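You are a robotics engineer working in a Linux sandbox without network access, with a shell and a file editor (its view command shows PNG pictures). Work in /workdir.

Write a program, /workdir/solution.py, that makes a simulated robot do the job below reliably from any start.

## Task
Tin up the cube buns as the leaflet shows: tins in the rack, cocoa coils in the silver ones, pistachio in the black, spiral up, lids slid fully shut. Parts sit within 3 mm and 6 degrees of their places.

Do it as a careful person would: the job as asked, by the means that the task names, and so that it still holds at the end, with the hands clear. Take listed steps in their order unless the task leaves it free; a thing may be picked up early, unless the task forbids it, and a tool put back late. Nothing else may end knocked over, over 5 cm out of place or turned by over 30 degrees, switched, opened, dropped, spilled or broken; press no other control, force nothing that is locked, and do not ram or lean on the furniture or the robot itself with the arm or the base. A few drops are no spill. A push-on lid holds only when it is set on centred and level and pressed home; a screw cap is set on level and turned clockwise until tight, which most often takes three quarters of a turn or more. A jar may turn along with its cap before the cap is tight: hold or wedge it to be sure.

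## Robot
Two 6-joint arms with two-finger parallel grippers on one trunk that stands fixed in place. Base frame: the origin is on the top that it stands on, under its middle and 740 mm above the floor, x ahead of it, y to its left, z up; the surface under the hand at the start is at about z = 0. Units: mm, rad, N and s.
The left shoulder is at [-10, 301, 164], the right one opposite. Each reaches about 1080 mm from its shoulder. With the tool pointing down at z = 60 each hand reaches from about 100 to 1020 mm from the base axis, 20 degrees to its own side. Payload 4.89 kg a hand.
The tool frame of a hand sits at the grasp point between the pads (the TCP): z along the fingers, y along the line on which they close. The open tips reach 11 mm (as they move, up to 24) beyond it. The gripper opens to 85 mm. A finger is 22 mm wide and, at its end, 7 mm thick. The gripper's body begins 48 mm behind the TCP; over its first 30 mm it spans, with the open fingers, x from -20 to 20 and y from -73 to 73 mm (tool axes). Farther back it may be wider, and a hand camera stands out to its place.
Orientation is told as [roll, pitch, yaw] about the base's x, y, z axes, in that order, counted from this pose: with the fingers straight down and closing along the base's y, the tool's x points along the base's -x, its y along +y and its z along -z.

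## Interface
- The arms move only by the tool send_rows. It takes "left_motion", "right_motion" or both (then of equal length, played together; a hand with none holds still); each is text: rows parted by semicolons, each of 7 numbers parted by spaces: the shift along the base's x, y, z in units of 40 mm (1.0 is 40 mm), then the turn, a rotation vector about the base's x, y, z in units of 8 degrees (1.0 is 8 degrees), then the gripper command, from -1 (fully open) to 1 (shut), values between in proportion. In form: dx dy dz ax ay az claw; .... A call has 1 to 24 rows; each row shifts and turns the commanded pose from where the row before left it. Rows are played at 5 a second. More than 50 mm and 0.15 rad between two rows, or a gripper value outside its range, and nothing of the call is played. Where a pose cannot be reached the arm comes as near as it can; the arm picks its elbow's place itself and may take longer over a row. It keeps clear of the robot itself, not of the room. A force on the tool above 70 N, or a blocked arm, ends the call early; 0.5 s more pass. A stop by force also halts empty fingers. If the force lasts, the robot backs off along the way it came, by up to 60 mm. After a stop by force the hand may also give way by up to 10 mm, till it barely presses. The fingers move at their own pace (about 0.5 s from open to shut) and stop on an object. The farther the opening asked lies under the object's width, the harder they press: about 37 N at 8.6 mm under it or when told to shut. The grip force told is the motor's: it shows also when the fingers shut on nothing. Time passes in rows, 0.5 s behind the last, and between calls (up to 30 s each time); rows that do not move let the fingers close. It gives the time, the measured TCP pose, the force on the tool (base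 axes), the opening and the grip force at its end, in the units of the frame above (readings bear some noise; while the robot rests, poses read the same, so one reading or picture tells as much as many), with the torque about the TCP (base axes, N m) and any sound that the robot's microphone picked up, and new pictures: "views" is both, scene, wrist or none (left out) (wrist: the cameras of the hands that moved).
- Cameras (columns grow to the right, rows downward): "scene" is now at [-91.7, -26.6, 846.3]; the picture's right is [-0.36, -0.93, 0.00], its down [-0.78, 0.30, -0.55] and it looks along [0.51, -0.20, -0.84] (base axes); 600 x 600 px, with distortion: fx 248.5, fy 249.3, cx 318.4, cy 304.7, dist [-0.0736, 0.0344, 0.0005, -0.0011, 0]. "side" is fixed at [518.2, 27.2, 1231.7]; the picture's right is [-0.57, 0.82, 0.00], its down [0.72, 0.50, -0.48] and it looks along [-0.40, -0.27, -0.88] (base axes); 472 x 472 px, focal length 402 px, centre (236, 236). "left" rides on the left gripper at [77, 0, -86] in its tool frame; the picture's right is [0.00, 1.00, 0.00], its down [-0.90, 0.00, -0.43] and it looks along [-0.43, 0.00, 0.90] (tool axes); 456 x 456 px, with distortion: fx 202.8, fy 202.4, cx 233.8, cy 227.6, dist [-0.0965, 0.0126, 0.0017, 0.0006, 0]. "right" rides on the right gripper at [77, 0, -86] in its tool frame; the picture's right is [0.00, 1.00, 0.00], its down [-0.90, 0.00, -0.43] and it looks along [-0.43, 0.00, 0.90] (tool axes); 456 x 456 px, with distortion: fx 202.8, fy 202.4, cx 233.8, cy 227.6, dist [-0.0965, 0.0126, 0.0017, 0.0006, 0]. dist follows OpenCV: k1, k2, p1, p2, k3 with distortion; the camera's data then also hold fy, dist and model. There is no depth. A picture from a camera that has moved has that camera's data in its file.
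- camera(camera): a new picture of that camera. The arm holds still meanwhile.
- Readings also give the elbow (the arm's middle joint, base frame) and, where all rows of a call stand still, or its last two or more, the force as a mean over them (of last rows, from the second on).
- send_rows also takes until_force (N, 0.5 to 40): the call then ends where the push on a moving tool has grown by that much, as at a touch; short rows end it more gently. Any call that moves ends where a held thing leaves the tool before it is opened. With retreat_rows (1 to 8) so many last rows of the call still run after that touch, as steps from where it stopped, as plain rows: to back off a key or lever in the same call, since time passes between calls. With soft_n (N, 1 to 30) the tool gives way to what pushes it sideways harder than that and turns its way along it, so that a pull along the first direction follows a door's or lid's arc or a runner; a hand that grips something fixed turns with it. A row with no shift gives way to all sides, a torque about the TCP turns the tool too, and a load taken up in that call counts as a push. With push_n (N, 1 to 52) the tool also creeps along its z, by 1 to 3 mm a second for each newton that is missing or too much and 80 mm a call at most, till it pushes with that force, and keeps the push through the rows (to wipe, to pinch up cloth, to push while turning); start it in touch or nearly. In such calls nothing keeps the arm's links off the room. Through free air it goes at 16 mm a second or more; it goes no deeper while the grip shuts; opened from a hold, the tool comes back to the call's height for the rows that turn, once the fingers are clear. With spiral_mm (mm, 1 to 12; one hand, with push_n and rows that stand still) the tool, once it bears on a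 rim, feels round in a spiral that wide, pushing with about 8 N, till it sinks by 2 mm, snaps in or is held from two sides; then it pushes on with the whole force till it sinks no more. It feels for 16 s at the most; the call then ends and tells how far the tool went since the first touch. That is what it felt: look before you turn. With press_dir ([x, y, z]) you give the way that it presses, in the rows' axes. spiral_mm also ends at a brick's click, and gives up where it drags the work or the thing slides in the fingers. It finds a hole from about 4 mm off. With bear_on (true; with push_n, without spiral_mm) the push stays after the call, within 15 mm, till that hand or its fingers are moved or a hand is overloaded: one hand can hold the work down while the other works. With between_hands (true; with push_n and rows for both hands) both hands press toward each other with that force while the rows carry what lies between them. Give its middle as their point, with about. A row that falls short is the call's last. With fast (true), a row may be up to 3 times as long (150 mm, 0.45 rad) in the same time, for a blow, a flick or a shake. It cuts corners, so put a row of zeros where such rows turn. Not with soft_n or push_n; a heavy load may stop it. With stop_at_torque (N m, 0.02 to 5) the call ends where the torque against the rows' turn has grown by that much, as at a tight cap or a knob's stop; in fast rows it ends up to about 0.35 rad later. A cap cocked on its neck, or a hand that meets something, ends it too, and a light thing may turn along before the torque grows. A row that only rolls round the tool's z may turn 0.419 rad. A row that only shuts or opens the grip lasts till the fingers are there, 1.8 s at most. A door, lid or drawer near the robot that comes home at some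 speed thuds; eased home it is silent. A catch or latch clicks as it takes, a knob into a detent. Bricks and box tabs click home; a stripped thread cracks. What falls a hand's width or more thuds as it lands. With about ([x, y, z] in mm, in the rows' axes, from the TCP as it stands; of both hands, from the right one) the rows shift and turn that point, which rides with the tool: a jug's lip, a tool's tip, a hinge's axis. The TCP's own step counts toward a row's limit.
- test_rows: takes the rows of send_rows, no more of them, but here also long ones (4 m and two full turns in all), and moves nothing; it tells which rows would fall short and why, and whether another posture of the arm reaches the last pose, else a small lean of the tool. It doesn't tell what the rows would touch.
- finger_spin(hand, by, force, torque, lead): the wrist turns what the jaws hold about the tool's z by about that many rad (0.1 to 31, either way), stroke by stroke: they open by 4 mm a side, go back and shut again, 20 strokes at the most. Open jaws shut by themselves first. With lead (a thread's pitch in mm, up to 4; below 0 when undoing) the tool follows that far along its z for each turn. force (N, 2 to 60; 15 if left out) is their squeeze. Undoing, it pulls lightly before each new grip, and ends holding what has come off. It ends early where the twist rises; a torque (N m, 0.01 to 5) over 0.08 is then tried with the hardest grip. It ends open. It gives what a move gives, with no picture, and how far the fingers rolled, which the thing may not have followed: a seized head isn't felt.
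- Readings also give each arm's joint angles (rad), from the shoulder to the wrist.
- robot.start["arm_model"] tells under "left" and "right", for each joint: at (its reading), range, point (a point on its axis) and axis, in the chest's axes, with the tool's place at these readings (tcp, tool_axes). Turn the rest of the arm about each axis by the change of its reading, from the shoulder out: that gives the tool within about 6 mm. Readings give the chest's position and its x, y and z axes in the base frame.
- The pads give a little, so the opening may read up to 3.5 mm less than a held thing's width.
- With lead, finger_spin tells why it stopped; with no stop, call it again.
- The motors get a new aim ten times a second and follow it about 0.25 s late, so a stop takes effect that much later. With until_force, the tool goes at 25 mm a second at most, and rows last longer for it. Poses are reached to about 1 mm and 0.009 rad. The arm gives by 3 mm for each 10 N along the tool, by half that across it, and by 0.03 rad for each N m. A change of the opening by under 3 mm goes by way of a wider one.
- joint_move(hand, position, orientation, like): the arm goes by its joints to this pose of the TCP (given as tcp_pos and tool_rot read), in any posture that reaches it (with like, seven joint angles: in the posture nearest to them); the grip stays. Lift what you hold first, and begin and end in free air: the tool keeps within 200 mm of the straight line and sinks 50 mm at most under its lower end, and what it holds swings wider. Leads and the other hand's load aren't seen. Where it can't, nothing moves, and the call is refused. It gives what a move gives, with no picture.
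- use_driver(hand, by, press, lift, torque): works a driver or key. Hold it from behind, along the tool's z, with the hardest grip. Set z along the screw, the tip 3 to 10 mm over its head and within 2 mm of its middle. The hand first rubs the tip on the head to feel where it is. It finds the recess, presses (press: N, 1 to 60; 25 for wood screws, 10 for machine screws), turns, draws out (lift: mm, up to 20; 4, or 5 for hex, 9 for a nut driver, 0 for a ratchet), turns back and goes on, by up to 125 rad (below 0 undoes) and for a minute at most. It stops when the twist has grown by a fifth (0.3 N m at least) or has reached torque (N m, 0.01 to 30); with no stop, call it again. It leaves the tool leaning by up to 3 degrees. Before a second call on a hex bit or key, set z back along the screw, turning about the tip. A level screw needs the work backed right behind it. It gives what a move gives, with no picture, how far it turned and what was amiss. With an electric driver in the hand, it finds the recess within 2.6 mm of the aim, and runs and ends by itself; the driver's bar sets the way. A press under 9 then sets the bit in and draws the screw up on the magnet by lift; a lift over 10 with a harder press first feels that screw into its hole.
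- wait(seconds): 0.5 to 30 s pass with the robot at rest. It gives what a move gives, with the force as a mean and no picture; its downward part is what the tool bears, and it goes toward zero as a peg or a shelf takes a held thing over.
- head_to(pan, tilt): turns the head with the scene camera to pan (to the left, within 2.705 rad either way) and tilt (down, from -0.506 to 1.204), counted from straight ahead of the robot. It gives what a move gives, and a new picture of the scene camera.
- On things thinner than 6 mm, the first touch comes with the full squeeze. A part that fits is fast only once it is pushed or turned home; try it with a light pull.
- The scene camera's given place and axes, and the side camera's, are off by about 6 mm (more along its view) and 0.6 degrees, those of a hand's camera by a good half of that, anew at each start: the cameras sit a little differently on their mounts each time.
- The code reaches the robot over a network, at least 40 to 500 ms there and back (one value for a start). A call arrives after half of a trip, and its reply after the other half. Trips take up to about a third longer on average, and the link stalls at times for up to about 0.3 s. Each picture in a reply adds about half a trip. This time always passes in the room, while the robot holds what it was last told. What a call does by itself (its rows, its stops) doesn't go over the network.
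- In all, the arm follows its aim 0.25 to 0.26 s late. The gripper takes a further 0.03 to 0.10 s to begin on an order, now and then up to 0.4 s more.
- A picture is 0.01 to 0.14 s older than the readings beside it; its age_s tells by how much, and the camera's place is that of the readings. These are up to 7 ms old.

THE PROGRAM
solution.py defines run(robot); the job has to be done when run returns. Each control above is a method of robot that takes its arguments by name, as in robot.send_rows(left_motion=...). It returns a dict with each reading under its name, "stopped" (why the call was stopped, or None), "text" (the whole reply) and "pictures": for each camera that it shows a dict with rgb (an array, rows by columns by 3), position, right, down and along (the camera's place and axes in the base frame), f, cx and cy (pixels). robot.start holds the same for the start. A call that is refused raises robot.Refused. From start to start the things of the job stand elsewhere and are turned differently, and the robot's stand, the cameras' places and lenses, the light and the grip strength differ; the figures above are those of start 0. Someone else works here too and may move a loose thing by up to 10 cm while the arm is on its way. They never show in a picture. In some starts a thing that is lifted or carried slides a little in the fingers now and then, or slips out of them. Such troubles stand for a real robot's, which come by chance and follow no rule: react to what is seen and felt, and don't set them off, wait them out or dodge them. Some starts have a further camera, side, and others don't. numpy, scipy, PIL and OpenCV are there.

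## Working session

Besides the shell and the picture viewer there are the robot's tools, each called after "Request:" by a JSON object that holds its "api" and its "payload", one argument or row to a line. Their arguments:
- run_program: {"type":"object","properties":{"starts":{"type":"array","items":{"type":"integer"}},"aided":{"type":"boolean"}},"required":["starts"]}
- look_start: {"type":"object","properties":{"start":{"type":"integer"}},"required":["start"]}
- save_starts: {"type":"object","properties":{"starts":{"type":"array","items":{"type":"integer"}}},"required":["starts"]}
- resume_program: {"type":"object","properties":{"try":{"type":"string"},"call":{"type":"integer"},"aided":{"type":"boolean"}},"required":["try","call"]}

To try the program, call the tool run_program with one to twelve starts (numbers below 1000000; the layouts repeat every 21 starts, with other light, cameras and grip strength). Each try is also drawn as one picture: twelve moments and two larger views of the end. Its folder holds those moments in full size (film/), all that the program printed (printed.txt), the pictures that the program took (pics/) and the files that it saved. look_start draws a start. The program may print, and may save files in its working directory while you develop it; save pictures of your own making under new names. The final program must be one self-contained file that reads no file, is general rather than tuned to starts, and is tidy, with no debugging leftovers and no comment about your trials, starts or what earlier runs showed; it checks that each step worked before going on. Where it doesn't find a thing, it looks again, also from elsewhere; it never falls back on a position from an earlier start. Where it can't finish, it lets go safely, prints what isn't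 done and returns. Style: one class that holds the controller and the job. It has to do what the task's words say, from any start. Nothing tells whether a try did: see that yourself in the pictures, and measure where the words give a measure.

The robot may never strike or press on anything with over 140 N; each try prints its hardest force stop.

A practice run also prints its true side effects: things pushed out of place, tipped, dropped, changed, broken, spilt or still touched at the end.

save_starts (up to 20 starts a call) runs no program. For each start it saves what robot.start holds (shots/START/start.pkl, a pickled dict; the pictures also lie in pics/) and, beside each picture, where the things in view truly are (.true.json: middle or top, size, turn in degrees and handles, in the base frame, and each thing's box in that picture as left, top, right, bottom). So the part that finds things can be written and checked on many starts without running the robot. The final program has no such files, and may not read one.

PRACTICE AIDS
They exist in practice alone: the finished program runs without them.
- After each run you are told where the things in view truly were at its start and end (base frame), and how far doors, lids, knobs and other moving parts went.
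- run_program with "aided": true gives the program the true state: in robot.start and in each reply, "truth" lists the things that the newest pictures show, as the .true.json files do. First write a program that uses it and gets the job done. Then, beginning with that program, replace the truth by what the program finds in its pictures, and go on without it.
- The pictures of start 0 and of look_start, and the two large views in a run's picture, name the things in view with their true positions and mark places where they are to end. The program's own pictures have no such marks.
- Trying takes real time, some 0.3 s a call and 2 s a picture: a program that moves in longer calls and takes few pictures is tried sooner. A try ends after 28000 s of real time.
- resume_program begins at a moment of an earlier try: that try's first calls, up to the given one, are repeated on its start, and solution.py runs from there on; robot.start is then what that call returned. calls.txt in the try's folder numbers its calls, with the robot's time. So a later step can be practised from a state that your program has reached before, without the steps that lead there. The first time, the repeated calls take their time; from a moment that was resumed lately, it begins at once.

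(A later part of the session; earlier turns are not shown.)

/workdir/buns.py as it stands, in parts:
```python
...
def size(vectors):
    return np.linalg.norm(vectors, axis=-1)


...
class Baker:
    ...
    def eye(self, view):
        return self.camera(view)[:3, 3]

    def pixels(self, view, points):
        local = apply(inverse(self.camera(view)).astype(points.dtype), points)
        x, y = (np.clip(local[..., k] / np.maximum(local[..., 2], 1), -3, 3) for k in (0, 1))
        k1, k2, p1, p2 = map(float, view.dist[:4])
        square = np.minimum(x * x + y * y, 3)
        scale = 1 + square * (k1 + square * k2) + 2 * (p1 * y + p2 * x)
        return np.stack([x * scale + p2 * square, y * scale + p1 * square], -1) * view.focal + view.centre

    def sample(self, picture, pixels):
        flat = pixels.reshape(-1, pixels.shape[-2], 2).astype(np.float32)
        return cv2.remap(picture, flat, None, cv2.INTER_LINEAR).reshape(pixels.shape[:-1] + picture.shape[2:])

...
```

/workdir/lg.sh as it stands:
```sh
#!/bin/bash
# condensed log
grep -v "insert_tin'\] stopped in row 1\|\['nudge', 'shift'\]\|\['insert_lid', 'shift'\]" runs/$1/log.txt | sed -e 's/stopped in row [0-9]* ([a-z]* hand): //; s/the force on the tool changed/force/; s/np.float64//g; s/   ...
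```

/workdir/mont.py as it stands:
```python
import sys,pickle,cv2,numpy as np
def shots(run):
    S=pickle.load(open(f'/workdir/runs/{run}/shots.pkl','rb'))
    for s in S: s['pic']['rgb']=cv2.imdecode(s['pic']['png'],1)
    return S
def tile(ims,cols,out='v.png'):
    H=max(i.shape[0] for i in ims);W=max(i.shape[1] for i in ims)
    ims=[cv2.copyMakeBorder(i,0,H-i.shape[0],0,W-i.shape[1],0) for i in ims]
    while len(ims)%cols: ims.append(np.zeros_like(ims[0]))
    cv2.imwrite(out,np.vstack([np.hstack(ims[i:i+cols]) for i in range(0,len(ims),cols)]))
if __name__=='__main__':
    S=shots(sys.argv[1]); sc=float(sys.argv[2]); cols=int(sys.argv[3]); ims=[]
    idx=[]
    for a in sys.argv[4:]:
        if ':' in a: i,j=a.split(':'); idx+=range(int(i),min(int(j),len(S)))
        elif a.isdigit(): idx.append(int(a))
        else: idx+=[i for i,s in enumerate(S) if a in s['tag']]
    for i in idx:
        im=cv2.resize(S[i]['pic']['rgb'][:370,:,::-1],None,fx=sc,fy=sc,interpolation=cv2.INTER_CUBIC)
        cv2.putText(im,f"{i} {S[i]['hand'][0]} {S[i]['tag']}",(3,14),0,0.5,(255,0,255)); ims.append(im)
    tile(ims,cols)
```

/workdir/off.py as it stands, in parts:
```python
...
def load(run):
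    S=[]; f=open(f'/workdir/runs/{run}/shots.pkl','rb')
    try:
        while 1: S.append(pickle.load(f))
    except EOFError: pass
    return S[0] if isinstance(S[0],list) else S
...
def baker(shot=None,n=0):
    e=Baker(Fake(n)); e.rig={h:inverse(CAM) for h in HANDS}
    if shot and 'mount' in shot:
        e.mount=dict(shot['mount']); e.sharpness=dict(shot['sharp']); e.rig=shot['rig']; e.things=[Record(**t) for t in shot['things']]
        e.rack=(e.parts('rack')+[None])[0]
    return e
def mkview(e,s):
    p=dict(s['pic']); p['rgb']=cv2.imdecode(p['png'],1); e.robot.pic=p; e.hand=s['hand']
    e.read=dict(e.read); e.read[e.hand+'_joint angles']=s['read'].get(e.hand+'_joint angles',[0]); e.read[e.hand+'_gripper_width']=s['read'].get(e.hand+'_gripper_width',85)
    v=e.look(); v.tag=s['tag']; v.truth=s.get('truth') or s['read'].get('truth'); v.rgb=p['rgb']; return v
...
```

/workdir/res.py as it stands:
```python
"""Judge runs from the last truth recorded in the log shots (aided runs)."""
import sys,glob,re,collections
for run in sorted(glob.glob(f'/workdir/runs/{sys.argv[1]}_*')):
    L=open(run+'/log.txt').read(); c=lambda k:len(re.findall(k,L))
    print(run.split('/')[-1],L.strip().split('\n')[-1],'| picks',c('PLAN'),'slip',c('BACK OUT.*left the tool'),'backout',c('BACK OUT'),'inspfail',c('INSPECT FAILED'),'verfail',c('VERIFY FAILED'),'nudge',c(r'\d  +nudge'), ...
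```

```bash
cd /workdir; python res.py 023; ./lg.sh 023_start72 230 | head -60
```

```text
023_start63 841 #108 END cpu 84 | picks 14 slip 0 backout 1 inspfail 1 verfail 0 nudge 2 askew 0 jam 2 pour 0 noplan 0 err 0 | All four buns are tinned up.
023_start64 860 #111 END cpu 91 | picks 15 slip 1 backout 3 inspfail 0 verfail 0 nudge 1 askew 0 jam 3 pour 0 noplan 0 err 0 | All four buns are tinned up.
023_start65 858 #104 END cpu 77 | picks 14 slip 0 backout 1 inspfail 0 verfail 1 nudge 2 askew 0 jam 0 pour 0 noplan 0 err 0 | All four buns are tinned up.
023_start66 890 #106 END cpu 82 | picks 14 slip 2 backout 2 inspfail 0 verfail 0 nudge 3 askew 0 jam 0 pour 0 noplan 0 err 0 | All four buns are tinned up.
023_start67 756 #111 END cpu 84 | picks 14 slip 0 backout 2 inspfail 0 verfail 0 nudge 4 askew 0 jam 3 pour 0 noplan 0 err 0 | All four buns are tinned up.
023_start68 802 #106 END cpu 82 | picks 14 slip 1 backout 2 inspfail 0 verfail 0 nudge 2 askew 0 jam 5 pour 0 noplan 0 err 1 | All four buns are tinned up.
023_start69 898 #89 END cpu 72 | picks 15 slip 1 backout 2 inspfail 0 verfail 0 nudge 1 askew 0 jam 1 pour 0 noplan 3 err 4 | Not in place: coil 3, lid 3
023_start70 517 #90 END cpu 68 | picks 12 slip 0 backout 0 inspfail 0 verfail 0 nudge 1 askew 0 jam 0 pour 0 noplan 0 err 0 | All four buns are tinned up.
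023_start71 692 #99 END cpu 93 | picks 14 slip 0 backout 1 inspfail 0 verfail 0 nudge 2 askew 0 jam 0 pour 0 noplan 0 err 0 | All four buns are tinned up.
023_start72 1387 #404 END cpu 429 | picks 60 slip 0 backout 1 inspfail 56 verfail 1 nudge 0 askew 0 jam 0 pour 0 noplan 0 err 0 | Not in place: tin 2, tin 4, coil 1, coil 2, coil 3, coil 4, 
023_start73 1087 #166 END cpu 146 | picks 17 slip 2 backout 3 inspfail 0 verfail 0 nudge 5 askew 3 jam 1 pour 1 noplan 0 err 0 | All four buns are tinned up.
023_start74 709 #90 END cpu 68 | picks 12 slip 0 backout 0 inspfail 0 verfail 0 nudge 1 askew 0 jam 0 pour 0 noplan 0 err 0 | All four buns are tinned up.
120 #28 discover tin ['(139.7,237.3,0.0 y173 t0) s1 q0.96 l-1.4 ', '(423.9,304.9,0.0 y66 t0) s1 q0.95 l-2.1 ', '(250.6,327.2,0.0 y155 t0) s0 q0.90 l-0.4 ', '(357.1,402.6,0.0 y12 t0) s0 q0.86 l-0.6 '] 
120 #28 discover coil ['(534.6,402.2,0.0 y-0 t0) s0 q1.09 l-0.7 ', '(392.4,126.9,8.6 y-0 t0) s0 q0.96 l-0.6 ', '(90.5,-35.5,0.0 y0 t0) s1 q0.77 l-0.0 ', '(103.8,70.3,0.0 y-0 t0) s1 q0.72 l0.0 '] 
120 #28 discover lid ['(413.5,-148.6,0.0 y-43 t0) sNone q0.89 l0.2 ', '(200.6,-249.6,0.0 y176 t0) sNone q0.85 l0.4 ', '(246.2,-351.5,0.0 y-118 t0) sNone q0.83 l0.4 ', '(408.5,-341.7,0.0 y142 t0) sNone q0.77 l0.3 '] 
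120 #28 EXPLORED sharp {'left': (0.6050484625581636), 'right': (0.609689094230459)} mount [array([-4. , 0.1, -2.1, -0.4, 0.1, -0.2]), array([ 2.4, 2. , -1.4, -0.1, -0.1, -0.2])] safe_x 440 spots 17 leaflets ['(528.6,870.5,0.0 y-90
120 #28 PLAN tin (423.9,304.9,0.0 y66 t0) -> 1 right lean 0/0 w 56 cost 14 
145 #30 inspect 0.93 0.84 (423.4,305.4,0.0 y66 t0) [-0.5 0.5 0. ] ERR[ 0.4 -0.6 0. ] tilt0
155 #31 hold q0.83 [-0.9 -0.1 0.3] [-0.2 -0.3 0.1] w 56.2 rack q1.10 [-0. -0.] ERR[ 0.3 -0.2 0.5] tilt0 
157 #31 stop ['insert_tin', 'settle'] the held thing left the tool; [279.1 56.3 103.3] F [-0.5 -0.3 -0.2] w 0.0 []
172 #33 VERIFY FAILED tin False q0.50 [ 2.5 -3.8 4. ] [-3.5 -0.4 -0.1] rack q0.63 [-0.1 0.3] ERR[ -1.8 -106.6 -85.1] tilt0
172 #33 SEEK tin [277.2 55.4 34.9]
183 #37 discover tin [] 
183 #37 discover tin ['(247.8,-84.8,82.8 y3 t81) s1 q0.65 l-0.5 ERR[-102.5 -195.8 -74.7] tilt0'] 
183 #37 truth [([378.0, 111.0, 162.0], 0)]
183 #37 PLAN tin (247.8,-84.8,82.8 y3 t81) -> (419.2,299.2,9.6 y61 t15) right lean 33/33 w 56 cost 16 
220 #39 INSPECT FAILED 0.22 0.22 (241.4,-93.8,85.9 y-4 t80) [-6.4 -8.9 3.1] ERR[ -4. -9.2 -49.1] tilt33
220 #39 SEEK tin [269. -94.2 90.9]
231 #43 discover tin [] 
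231 #43 discover tin [] 
285 #50 discover tin [] 
329 #57 discover tin ['(58.1,244.9,35.3 y-11 t90) s1 q0.70 l-1.5 ERR[-54.4 1.9 7.4] tilt0'] 
329 #57 truth []
329 #57 PLAN tin (357.1,402.6,0.0 y12 t0) -> 2 left lean 0/0 w 56 cost 14 
345 #59 inspect 0.98 0.93 (357.2,403.1,0.0 y12 t0) [0.1 0.5 0. ] ERR[ 0.2 -0.9 -0. ] tilt0
349 #59 stop ['grasp', 'settle'] force [358.2 403.9 71.5] F [ 1.6 -0.3 1.5] w 70.1 []
349 #59 BACK OUT holding False force by as much as was asked; the commanded pose now lies on the row's line, as far along as the tool got
351 #59 SEEK tin [358.2 403.9 71.5]
359 #63 discover tin ['(307.8,457.7,0.0 y10 t0) s0 q0.93 l-0.7 ERR[-0.2 -1.3 0. ] tilt0'] 
359 #63 truth [([251.0, 328.0, 28.0], 0), ([308.0, 459.0, 28.0], 0)]
359 #63 PLAN tin (307.8,457.7,0.0 y10 t0) -> 2 left lean 15/15 w 56 cost 30 
369 #65 inspect 0.91 0.86 (308.1,457.9,0.0 y10 t0) [0.3 0.2 0. ] ERR[ 0.1 -1.1 -0. ] tilt0
380 #66 hold q0.85 [ 0.3 -0. -0.5] [-0.1 -0.2 -0. ] w 55.9 rack q0.93 [-1.8 -0. ] ERR[ 0.3 -1. 1.1] tilt0 
390 #68 verify tin True q-1.00 [0.3 0.5 0. ] [0. 0. 0.] rack q0.93 [ 0.5 -0.7] ERR[ 0.7 -0.6 0. ] tilt0
390 #68 PLAN tin (250.6,327.2,0.0 y155 t0) -> 0 left lean 15/15 w 56 cost 34 
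396 #70 inspect 1.05 1.06 (251.1,327.4,0.0 y155 t0) [0.5 0.2 0. ] ERR[ 0.1 -0.6 0. ] tilt0
407 #71 hold q0.82 [ 0.8 0. -1.5] [-0.1 0.2 -0.2] w 56.2 rack q-1.00 [0. 0.] ERR[ 0.1 -1.1 0.7] tilt0 
413 #72 hold q0.79 [-0. 0.2 -1.5] [-0.1 0.2 -0.2] w 56.2 rack q-1.00 [0. 0.] ERR[-0.1 -0.8 1.4] tilt0 
425 #74 verify tin True q-1.00 [0.2 0.6 0. ] [0. 0. 0.2] rack q0.92 [-0.1 -0.5] ERR[ 0.4 -1.1 0. ] tilt0
425 #74 PLAN tin (139.7,237.3,0.0 y173 t0) -> 3 left lean 30/30 w 56 cost 54 
430 #76 INSPECT FAILED 0.90 0.00 (140.2,237.6,0.0 y172 t0) [0.5 0.3 0. ] ERR[ 0.2 -0.4 0. ] tilt0
430 #76 SEEK tin [140.2 237.6 28. ]
439 #80 discover tin ['(139.8,237.4,0.0 y173 t0) s1 q0.93 l-1.3 ERR[-0.2 -0.6 -0. ] tilt0'] 
439 #80 truth [([280.0, 145.0, 31.0], 0), ([140.0, 238.0, 28.0], 0)]
439 #80 PLAN tin (139.8,237.4,0.0 y173 t0) -> 3 left lean 30/30 w 56 cost 54 
448 #82 INSPECT FAILED 0.89 0.00 (140.2,237.7,0.0 y172 t0) [0.3 0.3 0. ] ERR[ 0.2 -0.3 0. ] tilt0
448 #82 SEEK tin [140.2 237.7 28. ]
457 #86 discover tin ['(139.7,237.6,0.0 y173 t0) s1 q0.92 l-1.4 ERR[-0.3 -0.4 0. ] tilt0'] 
457 #86 truth [([280.0, 145.0, 31.0], 0), ([140.0, 238.0, 28.0], 0)]
457 #86 PLAN tin (139.7,237.6,0.0 y173 t0) -> 3 left lean 30/30 w 56 cost 54 
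466 #88 INSPECT FAILED 0.89 0.00 (140.4,237.4,0.0 y172 t0) [ 0.7 -0.2 0. ] ERR[ 0.4 -0.6 0. ] tilt0
466 #88 SEEK tin [140.4 237.4 28. ]
475 #92 discover tin ['(139.8,237.6,0.0 y172 t0) s1 q0.69 l-0.6 ERR[-0.2 -0.4 0. ] tilt0'] 
475 #92 truth [([280.0, 145.0, 31.0], 0), ([140.0, 238.0, 28.0], 0)]
475 #92 PLAN tin (139.8,237.6,0.0 y172 t0) -> 3 left lean 30/30 w 56 cost 54 
485 #94 INSPECT FAILED 0.94 0.00 (140.3,237.5,0.0 y172 t0) [ 0.5 -0.1 0. ] ERR[ 0.3 -0.5 0. ] tilt0
485 #94 SEEK tin [140.3 237.5 28. ]
494 #98 discover tin ['(139.7,237.6,0.0 y172 t0) s1 q0.70 l-0.6 ERR[-0.3 -0.4 -0. ] tilt0'] 
494 #98 truth [([280.0, 145.0, 31.0], 0), ([140.0, 238.0, 28.0], 0)]
494 #98 PLAN tin (139.7,237.6,0.0 y172 t0) -> 3 left lean 30/30 w 56 cost 54 
504 #100 INSPECT FAILED 0.99 0.00 (140.2,237.8,0.0 y172 t0) [0.5 0.2 0. ] ERR[ 0.2 -0.2 -0. ] tilt0
504 #100 SEEK tin [140.2 237.8 28. ]
```

View /workdir/runs/023_start72/film.png

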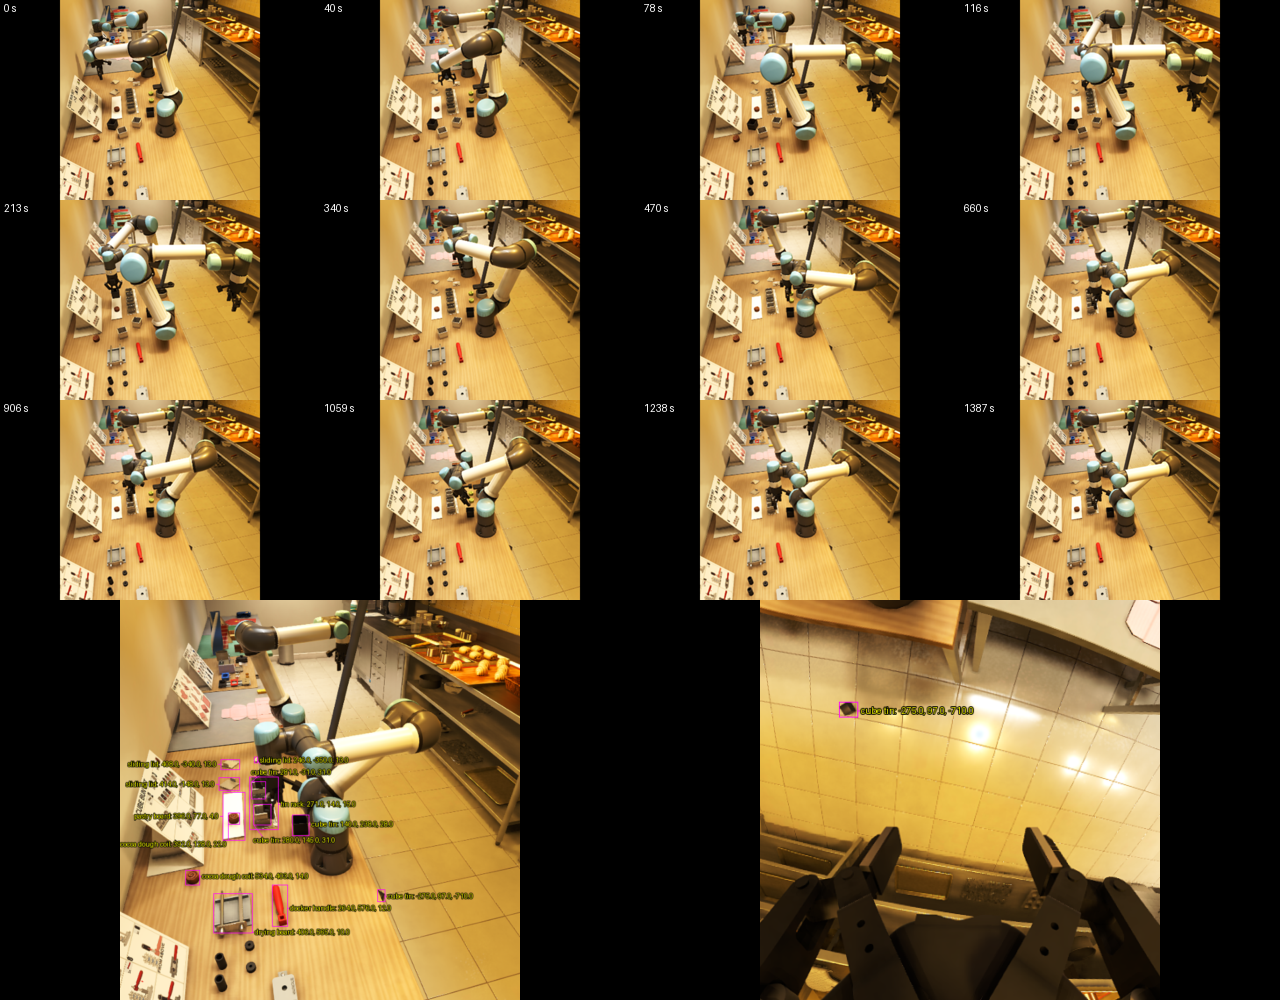

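```bash
cd /workdir; python off.py 023_start72 1.2 2 74 75; ./lg.sh 023_start69 230 | grep -v "inspect \|hold q\|verify \|content " | tail -42
```

```text
227 #33 PLAN tin (422.0,67.9,0.0 y8 t0) -> 2 right lean 0/0 w 56 cost 16 
270 #38 PLAN tin (417.3,203.9,0.0 y127 t0) -> 1 right lean 0/0 w 56 cost 16 
309 #43 PLAN tin (92.5,239.9,0.0 y167 t0) -> 3 right lean 0/0 w 56 cost 34 
353 #48 PLAN coil (464.4,-309.2,9.3 y0 t0) -> 1 right lean 0/0 w 42 cost 2 
397 #53 PLAN coil (440.7,-236.4,8.4 y-0 t0) -> 0 right lean 0/0 w 42 cost 1 
438 #58 nudge
475 #60 PLAN coil (73.0,-268.2,0.0 y0 t0) -> 3 left lean 0/0 w 42 cost 25 
521 #65 PLAN coil (194.5,-496.7,0.0 y-0 t0) -> 2 left lean 30/30 w 42 cost 79 
536 #67 stop ['grasp', 'go'] left hand out of reach, approached as far as the arm can [ 197.3 -495.1 93.7] F [-0.3 -0.2 0.2] w 58.0 ['row 2 (row 2: the arm would meet the other arm; short by 3.0 mm and 0.017 rad)']
536 #67 BACK OUT holding False left hand out of reach, approached as far as the arm can
537 #67 stop ['back_out', 'rise'] left hand out of reach, approached as far as the arm can [ 196.6 -495.3 94.8] F [-0.6 -0.3 0. ] w 58.0 ['row 1 (row 1: the arm would meet the other arm; short by 46.0 mm and 0.0 rad)']
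537 #67 SEEK coil [ 197.3 -495.1 93.7]
539 #67 discover coil [] 
539 #67 STEP ERROR RuntimeError("the tin can't be looked into")
556 #67 stop ['work', 'rise'] left hand out of reach, approached as far as the arm can [ 196.6 -495.3 94.7] F [-0.4 0.4 0.2] w 58.0 ['row 1 (row 1: the arm would meet the other arm; short by 41.0 mm and 0.0 rad)']
556 #67 NO PLAN coil
556 #67 SEEK coil [ 247.8 -154. 12. ]
558 #67 discover coil [] 
558 #67 STEP ERROR RuntimeError("the tin can't be looked into")
587 #67 stop ['work', 'rise'] left hand out of reach, approached as far as the arm can [ 196.6 -495.3 94.7] F [-0.7 0.4 -0.5] w 58.0 ['row 1 (row 1: the arm would meet the other arm; short by 42.0 mm and 0.0 rad)']
587 #67 NO PLAN coil
587 #67 SEEK coil [ 247.8 -154. 12. ]
589 #67 discover coil [] 
589 #67 STEP ERROR RuntimeError("the tin can't be looked into")
619 #67 stop ['work', 'rise'] left hand out of reach, approached as far as the arm can [ 196.6 -495.3 94.7] F [ 0.6 0.5 -0.9] w 58.0 ['row 1 (row 1: the arm would meet the other arm; short by 44.0 mm and 0.0 rad)']
619 #67 NO PLAN coil
619 #67 SEEK coil [ 247.8 -154. 12. ]
621 #67 discover coil [] 
621 #67 STEP ERROR RuntimeError("the tin can't be looked into")
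649 #67 stop ['work', 'rise'] left hand out of reach, approached as far as the arm can [ 196.6 -495.3 94.7] F [0.9 0.3 0.5] w 58.0 ['row 1 (row 1: the arm would meet the other arm; short by 42.0 mm and 0.0 rad)']
656 #67 stop ['use', 'travel'] left hand out of reach, approached as far as the arm can [ 196.3 -495.5 94.9] F [0.2 0.2 0.3] w 85.2 ['row 1 (row 1: the arm would meet the other arm; short by 15.0 mm and 0.0 rad)']
674 #67 PLAN lid (343.1,-576.7,0.0 y-149 t0) -> 0 right lean 0/0 w 3 cost 28 
727 #72 PLAN lid (408.0,-458.5,0.0 y-125 t0) -> 1 right lean 0/0 w 3 cost 8 
748 #74 stop ['grasp', 'go'] the held thing left the tool; [ 384.3 -439.7 140.6] F [-0.1 -0.3 -1. ] w 0.1 []
748 #74 BACK OUT holding False the held thing left the tool; 
750 #74 SEEK lid [ 384.3 -439.7 140.6]
763 #78 discover lid ['(400.0,-455.2,0.0 y-127 t0) sNone q1.01 l0.7 ERR[-0. -0.2 -0.3] tilt0'] 
763 #78 truth [([300.0, -414.0, 13.0], 0), ([400.0, -455.0, 13.0], 0)]
763 #78 PLAN lid (400.0,-455.2,0.0 y-127 t0) -> 1 right lean 0/0 w 3 cost 13 
816 #83 PLAN lid (300.2,-414.0,0.0 y121 t0) -> 3 right lean 30/30 w 3 cost 33 
865 #86 stop ['insert_lid', '<genexpr>'] force [ 222.4 -277.3 89.4] F [ 1.2 -1.6 0.3] w 2.7 []
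898 #89 END 
```

View /workdir/v.png

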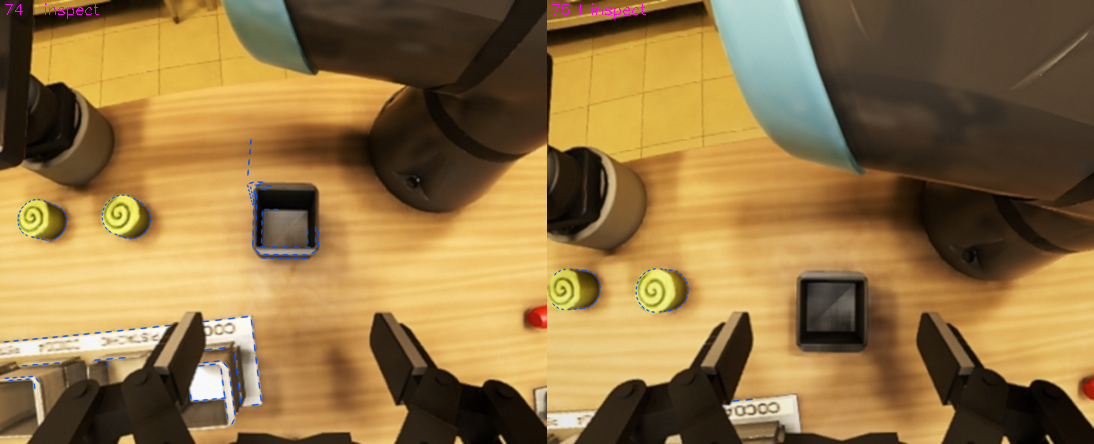

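```bash
cd /workdir; ./lg.sh 023_start67 230 | grep -A26 "PLAN lid" | grep -B8 -A14 "BACK OUT"; echo ------; ./lg.sh 023_start68 230 | grep -B14 -A8 "blocked" | head -50; echo ------; ./lg.sh 023_start71 230 | grep -B5 -A12 "blocked" | head -30
```

```text
502 #86 PLAN lid (385.6,-529.6,0.0 y5 t0) -> 2 right lean 0/0 w 3 cost 9 
514 #88 inspect 0.85 0.81 (384.7,-529.9,0.0 y5 t0) [-0.9 -0.2 0. ] ERR[-1.3 0.1 -0.3] tilt0
534 #89 hold q0.72 [2.2 1. 7.1] [-0.1 -0.2 0.1] w 2.7 rack q0.82 [-0. 0.] ERR[-1.4 -1.1 3.4] tilt2 tin ERR[-0.7 -0. 0. ] tilt0
541 #89 stop ['insert_lid', '<genexpr>'] force [193.9 -89.9 94. ] F [-0.6 -0.4 1.6] w 3.5 []
544 #90 hold q0.68 [2.8 0.4 5.3] [-0. -0.2 0.1] w 3.5 rack q0.80 [ 2.6 -0.1] ERR[-1.1 -1. 4.1] tilt2 tin ERR[ 0.9 -0.2 0. ] tilt0
553 #90 stop ['insert_lid', '<genexpr>'] force [200.4 -89.2 94.8] F [ 0.2 -2.3 1.7] w 3.5 []
556 #91 hold q0.67 [2.7 0.1 5.5] [-0. -0.2 0. ] w 3.5 rack q0.80 [-0. -0.] ERR[-0.9 -0.7 3. ] tilt2 tin ERR[ 0.9 -0.2 0. ] tilt0
564 #91 stop ['insert_lid', '<genexpr>'] force [198.7 -89.3 94.2] F [ 0.6 -1.1 2.7] w 3.5 []
567 #91 BACK OUT holding True the lid does not slide on
581 #91 stop ['back_out', 'put_down'] force [ 389.3 -558.3 43.3] F [-0.3 0. -0.1] w 2.9 []
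582 #91 stop ['back_out', 'put_down'] force [ 389. -558.3 43.3] F [0.4 0.8 0.4] w 2.9 []
585 #91 SEEK lid [ 389. -558.4 93.8]
593 #95 discover lid ['(386.8,-527.8,0.0 y6 t0) sNone q0.88 l0.4 ERR[-1.2 0.2 -0.3] tilt0'] 
593 #95 truth [([388.0, -528.0, 13.0], 0)]
593 #95 PLAN lid (386.8,-527.8,0.0 y6 t0) -> 2 right lean 0/0 w 3 cost 12 
607 #97 inspect 0.77 0.79 (387.4,-528.3,0.0 y5 t0) [ 0.6 -0.5 0. ] ERR[-0.6 -0.3 -0.3] tilt0
623 #98 hold q0.81 [ 0.5 0. -1.9] [ 0.2 -0. 0. ] w 2.8 rack q0.68 [ 2. -5.6] ERR[0.3 0.6 1.6] tilt0 tin ERR[0.9 0.7 0. ] tilt0
638 #100 verify lid True q0.95 [ 0.2 0.5 51. ] [0. 0. 0.2] rack q0.75 [-0.3 -0.2] ERR[-0.7 0.4 -0.3] tilt0
666 #100 PLAN lid (235.5,-361.9,0.0 y-45 t0) -> 3 right lean 30/30 w 70 cost 93 
670 #102 inspect 0.85 0.88 (235.3,-361.3,0.0 y-45 t0) [-0.2 0.7 0. ] ERR[ 0.3 0.7 -0.3] tilt0
678 #102 stop ['grasp', 'go'] the force on the tool passed [ 243. -356.2 26.8] F [-0.4 0.2 1.4] w 0.0 []
678 #102 BACK OUT holding False the force on the tool passed its limit at 70 N (the readings are from after the stop); 
679 #102 SEEK lid [ 243. -356.2 26.8]
689 #106 discover lid ['(253.7,-444.3,0.0 y-45 t0) sNone q0.87 l0.4 ERR[-0.3 -0.3 -0.3] tilt0'] 
689 #106 truth [([254.0, -444.0, 13.0], 0)]
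718 #106 PLAN lid (253.7,-444.3,0.0 y-45 t0) -> 3 right lean 45/45 w 70 cost 110 
724 #108 inspect 0.86 0.77 (254.0,-443.4,0.0 y-45 t0) [0.3 0.9 0. ] ERR[-0. 0.6 -0.3] tilt0
736 #109 hold q0.81 [0.5 0.9 0.6] [ 0. -0. -0.1] w 69.7 rack q0.52 [0.7 0.8] ERR[0.2 0.8 1.2] tilt0 tin ERR[1.5 1.4 0. ] tilt0
754 #111 verify lid True q0.82 [ 0.2 0.5 51. ] [ 0. 0. -0.3] rack q0.70 [-1.4 -0.2] ERR[-0.5 1. -0.3] tilt0
756 #111 END 
------
522 #80 inspect 0.83 0.81 (422.9,-402.0,0.0 y-4 t0) [ 0.1 -0.1 0. ] ERR[-0.1 0. -0.3] tilt0
539 #81 hold q0.68 [ 0.6 0.3 -0.4] [ 0.1 0. -0.1] w 2.7 rack q0.79 [1.2 0.3] ERR[ 0.7 -0.6 1. ] tilt0 tin ERR[0.9 0.2 0. ] tilt0
560 #83 verify lid True q0.87 [-0.6 0.8 51. ] [0. 0. 0.1] rack q0.72 [-0.3 0.3] ERR[ 0.4 0. -0.3] tilt0
560 #83 PLAN lid (256.1,-339.8,0.0 y-92 t0) -> 1 right lean 30/30 w 3 cost 44 
570 #85 inspect 0.85 0.82 (256.8,-339.4,0.0 y-92 t0) [0.7 0.3 0. ] ERR[ 0.8 0.6 -0.3] tilt0
586 #86 hold q0.83 [-1.8 0. 4.4] [-0. -0.1 -0.1] w 2.6 rack q0.80 [ 0. -0.] ERR[ 0.2 -0.3 -0.4] tilt1 tin ERR[0.3 0.1 0. ] tilt0
596 #86 stop ['insert_lid', '<genexpr>'] force [196.8 2.6 95.9] F [-0.3 0.5 0.4] w 2.8 []
600 #87 hold q0.81 [-2. 0.5 4.2] [ 0. -0.1 -0.1] w 2.8 rack q0.71 [1.1 0.4] ERR[-0.3 0.1 -0.1] tilt2 tin ERR[-0. 0.4 0. ] tilt0
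609 #87 stop ['insert_lid', '<genexpr>'] force [196.8 4. 94.9] F [-0.5 -0.9 1.3] w 3.3 []
613 #88 hold q0.83 [-1.8 -0.1 3.8] [ 0. -0.2 -0.1] w 2.9 rack q0.69 [0. 0.] ERR[0.3 0.8 0.5] tilt1 tin ERR[-0. 0.4 0. ] tilt0
620 #88 stop ['insert_lid', '<genexpr>'] force [198. 3.4 95.4] F [-0.2 -0.2 -1. ] w 2.9 []
624 #88 BACK OUT holding True the lid does not slide on
633 #88 stop ['back_out', 'put_down'] force [ 226.8 -330.1 41. ] F [-0.3 0. -0.6] w 2.9 []
637 #88 SEEK lid [ 227. -330.6 92.5]
642 #88 stop ['look_from', 'travel'] the arm was blocked (arm near [ 226.7 -329.1 177.6] F [-0.4 -0.2 -0.4] w 85.4 []
642 #88 STEP ERROR RuntimeError("the arm was blocked (arm near the robot's body); ")
658 #88 PLAN lid (43.6,-283.5,0.0 y-158 t0) -> 3 left lean 30/30 w 3 cost 58 
671 #90 inspect 1.04 0.95 (45.0,-283.0,0.0 y-158 t0) [1.4 0.5 0. ] ERR[ 1. 1. -0.3] tilt0
681 #90 stop ['hover', 'travel'] the held thing left the tool; [ 45.6 -245. 142.9] F [-1.3 -1.1 0.2] w 0.0 []
681 #90 BACK OUT holding False the held thing left the tool; 
682 #90 SEEK lid [ 45.6 -245. 142.9]
692 #94 discover lid ['(23.4,-240.1,0.0 y-113 t0) sNone q1.02 l0.5 ', '(257.3,-339.3,0.0 y-92 t0) sNone q0.83 l0.5 '] 
692 #94 truth [([23.0, -241.0, 13.0], 0)]
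692 #94 PLAN lid (257.3,-339.3,0.0 y-92 t0) -> 3 left lean 0/0 w 3 cost 1 
------
510 #79 PLAN lid (145.5,-642.5,0.0 y129 t0) -> 2 right lean 30/30 w 70 cost 103 
518 #81 inspect 0.98 0.88 (145.4,-643.5,2.1 y129 t0) [-0. -0.9 2.1] ERR[ 0.4 -0.5 1.8] tilt0
533 #82 hold q1.06 [-0.4 0.8 0.1] [ 0.1 0. -0.1] w 69.8 rack q0.72 [1.5 0. ] ERR[1.1 0.7 2. ] tilt0 tin ERR[1.9 0.8 0. ] tilt0
552 #84 verify lid True q0.97 [ 0.5 1.6 51. ] [ 0. 0. -0.2] rack q0.61 [-0.5 0. ] ERR[ 0.2 1.5 -0.3] tilt0
552 #84 PLAN lid (467.9,-660.0,0.0 y-104 t0) -> 1 right lean 45/45 w 70 cost 111 
557 #84 stop ['look_from', 'travel'] the arm was blocked (hand on [ 509.3 -679.3 135.5] F [-0.3 0.1 -0.9] w 85.4 []
557 #84 BACK OUT holding False the arm was blocked (hand on something outside); 
558 #84 SEEK lid [ 509.3 -679.3 135.5]
571 #88 discover lid ['(467.7,-659.1,0.0 y-103 t0) sNone q0.96 l0.5 ERR[-0.3 0.9 -0.3] tilt0'] 
571 #88 truth [([468.0, -660.0, 13.0], 0)]
571 #88 PLAN lid (467.7,-659.1,0.0 y-103 t0) -> (344.6,-100.5,0.0 y0 t0) right lean 0/0 w 3 cost 140 
601 #90 inspect 0.98 0.93 (468.2,-659.9,1.7 y-103 t0) [ 0.5 -0.8 1.7] ERR[0.2 0.1 1.4] tilt0
620 #90 stop ['carry_out', 'put_down'] force [ 344.3 -130.6 35.2] F [-0.2 -0.2 0.6] w 2.7 []
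623 #90 SEEK lid [ 344.6 -104.5 4. ]
632 #94 discover lid ['(343.7,-100.1,0.0 y1 t0) sNone q0.91 l0.4 ERR[ 0.7 0.9 -0.3] tilt0'] 
632 #94 truth [([343.0, -101.0, 13.0], 0), ([233.0, -241.0, 67.0], 0)]
652 #94 PLAN lid (343.7,-100.1,0.0 y1 t0) -> 1 left lean 0/0 w 70 cost 91 
661 #96 inspect 1.15 1.08 (343.8,-100.2,0.0 y0 t0) [ 0.1 -0.1 0. ] ERR[ 0.8 0.8 -0.3] tilt0
675 #97 hold q0.89 [-0.4 -0.1 0.6] [0.1 0.1 0. ] w 69.8 rack q0.70 [0. 0.] ERR[-0.3 -0.4 0.4] tilt0 tin ERR[1. 0.2 0. ] tilt0
```

```bash
cd /workdir; grep EXPLORED runs/023_start71/log.txt | sed 's/.*safe_x/safe_x/'; grep -h EXPLORED runs/023_start*/log.txt | sed 's/.*safe_x/safe_x/' | cut -c1-170; python off.py 023_start71 1.2 2 84 86 88 89; python - <<'EOF'
import pickle
s=pickle.load(open('/workdir/shots/0/start.pkl','rb'))
print({h:(s['arm_model'][h]['axis'][0],s['arm_model'][h]['point'][:3]) for h in ('left','right')})
EOF
```

```text
safe_x 440 spots 16 leaflets ['(530.7,467.5,0.0 y-90 t63)', '(484.7,-283.5,0.0 y-90 t63)'] rack (231.1,-372.5,0.0 y-85 t0) cpu 28
safe_x 440 spots 17 leaflets ['(525.1,664.3,0.0 y-90 t63)', '(523.9,-129.8,0.0 y-89 t63)'] rack (259.7,-34.8,0.0 y-89 t0) cpu 32
safe_x 440 spots 17 leaflets ['(519.4,52.4,0.0 y-93 t63)', '(527.8,867.7,0.0 y-90 t63)', '(533.1,-1021.3,0.0 y-90 t63)'] rack (252.1,50.4,0.0 y-90 t0) cpu 32
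safe_x 440 spots 17 leaflets ['(510.9,-165.1,0.0 y-94 t63)', '(532.8,669.9,0.0 y-90 t63)'] rack (253.8,-161.2,0.0 y-91 t0) cpu 32
safe_x 423 spots 19 leaflets ['(529.7,872.2,0.0 y-90 t63)', '(489.4,40.2,0.0 y-80 t63)', '(536.9,-1020.7,0.0 y-90 t63)'] rack (259.6,67.8,0.0 y-89 t0) cpu 32
safe_x 440 spots 16 leaflets ['(529.0,-142.9,0.0 y-89 t63)', '(533.8,768.6,0.0 y-90 t63)'] rack (251.8,-49.9,0.0 y-90 t0) cpu 32
safe_x 440 spots 16 leaflets ['(531.0,769.6,0.0 y-90 t63)', '(493.8,49.8,0.0 y-87 t63)', '(538.6,-1125.9,0.0 y-90 t63)'] rack (252.2,-49.5,0.0 y-90 t0) cpu 32
safe_x 440 spots 16 leaflets ['(533.5,-197.5,0.0 y-90 t63)', '(530.7,664.8,0.0 y-90 t63)'] rack (248.1,-154.4,0.0 y-89 t0) cpu 32
safe_x 440 spots 21 leaflets ['(533.4,869.0,0.0 y-90 t63)', '(518.1,56.2,0.0 y-86 t63)', '(538.1,-1021.5,0.0 y-90 t63)'] rack (252.0,49.8,0.0 y-90 t0) cpu 32
safe_x 440 spots 16 leaflets ['(530.7,467.5,0.0 y-90 t63)', '(484.7,-283.5,0.0 y-90 t63)'] rack (231.1,-372.5,0.0 y-85 t0) cpu 28
safe_x 440 spots 17 leaflets ['(528.6,870.5,0.0 y-90 t63)', '(511.6,135.4,0.0 y-87 t63)', '(534.2,-1022.0,0.0 y-90 t63)'] rack (270.6,13.4,0.0 y-90 t0) cpu 32
safe_x 440 spots 19 leaflets ['(537.4,924.3,0.0 y-90 t63)', '(522.3,66.8,0.0 y-89 t63)', '(531.6,-969.2,0.0 y-90 t63)'] rack (129.1,8.7,0.0 y-88 t0) cpu 33
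safe_x 440 spots 21 leaflets ['(528.1,873.6,0.0 y-90 t63)', '(513.5,4.0,0.0 y-86 t63)', '(533.7,-1013.9,0.0 y-90 t63)'] rack (255.0,50.6,0.0 y-89 t0) cpu 31
{'left': ([0.0, 0.0, -1.0], [[60.0, 420.0, 0.0], [-9.8, 301.0, 0.0], [-9.8, 301.0, 0.0]]), 'right': ([0.0, 0.0, 1.0], [[60.0, -420.0, 0.0], [194.7, -390.1, 0.0], [194.7, -390.1, 0.0]])}
```

View /workdir/v.png

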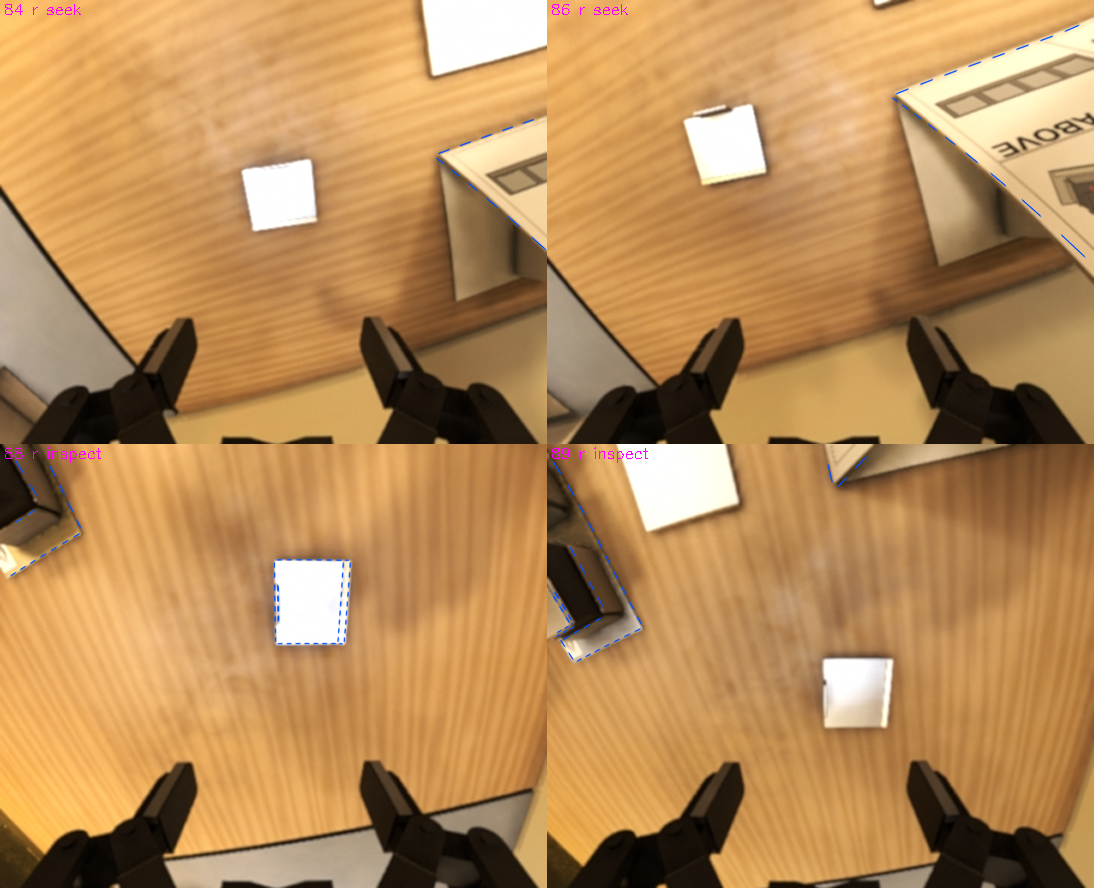

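```bash
cd /workdir; cat > t33.py <<'EOF'
from off import *
ims=[]
for run in ('023_start71','023_start63','023_start66','023_start73'):
    S=load(run); e=baker(S[30]); vs=[mkview(e,s) for s in S[:28] if s['tag']=='survey']
    X,Y=np.mgrid[400:900:2.,-1200:1200:2.]; G=np.dstack([X,Y,0*X]); acc=np.zeros(X.shape+(3,)); best=np.full(X.shape,1e9)
    for v in vs:
        px=e.pixels(v,G); ok=e.sample(v.clear,px)>0; d=size(G[...,:2]-e.eye(v)[:2])+(~ok)*1e9; im=e.sample(v.image,px)
        m=d<best; acc[m]=im[m]; best[m]=d[m]
    im=acc.astype(np.uint8)[::-1,::-1,::-1].copy()
    for x in (600,650,700,750,800): cv2.line(im,(0,int((900-x)/2)),(60,int((900-x)/2)),(255,0,0),1); cv2.line(im,(940,int((900-x)/2)),(1000,int((900-x)/2)),(255,0,0),1); cv2.putText(im,str(x),(62,int((900-x)/2)+4),0,.4,(255,0,0))
    ims.append(im)
tile(ims,1)
EOF
python t33.py
```

```text
(no output)
```

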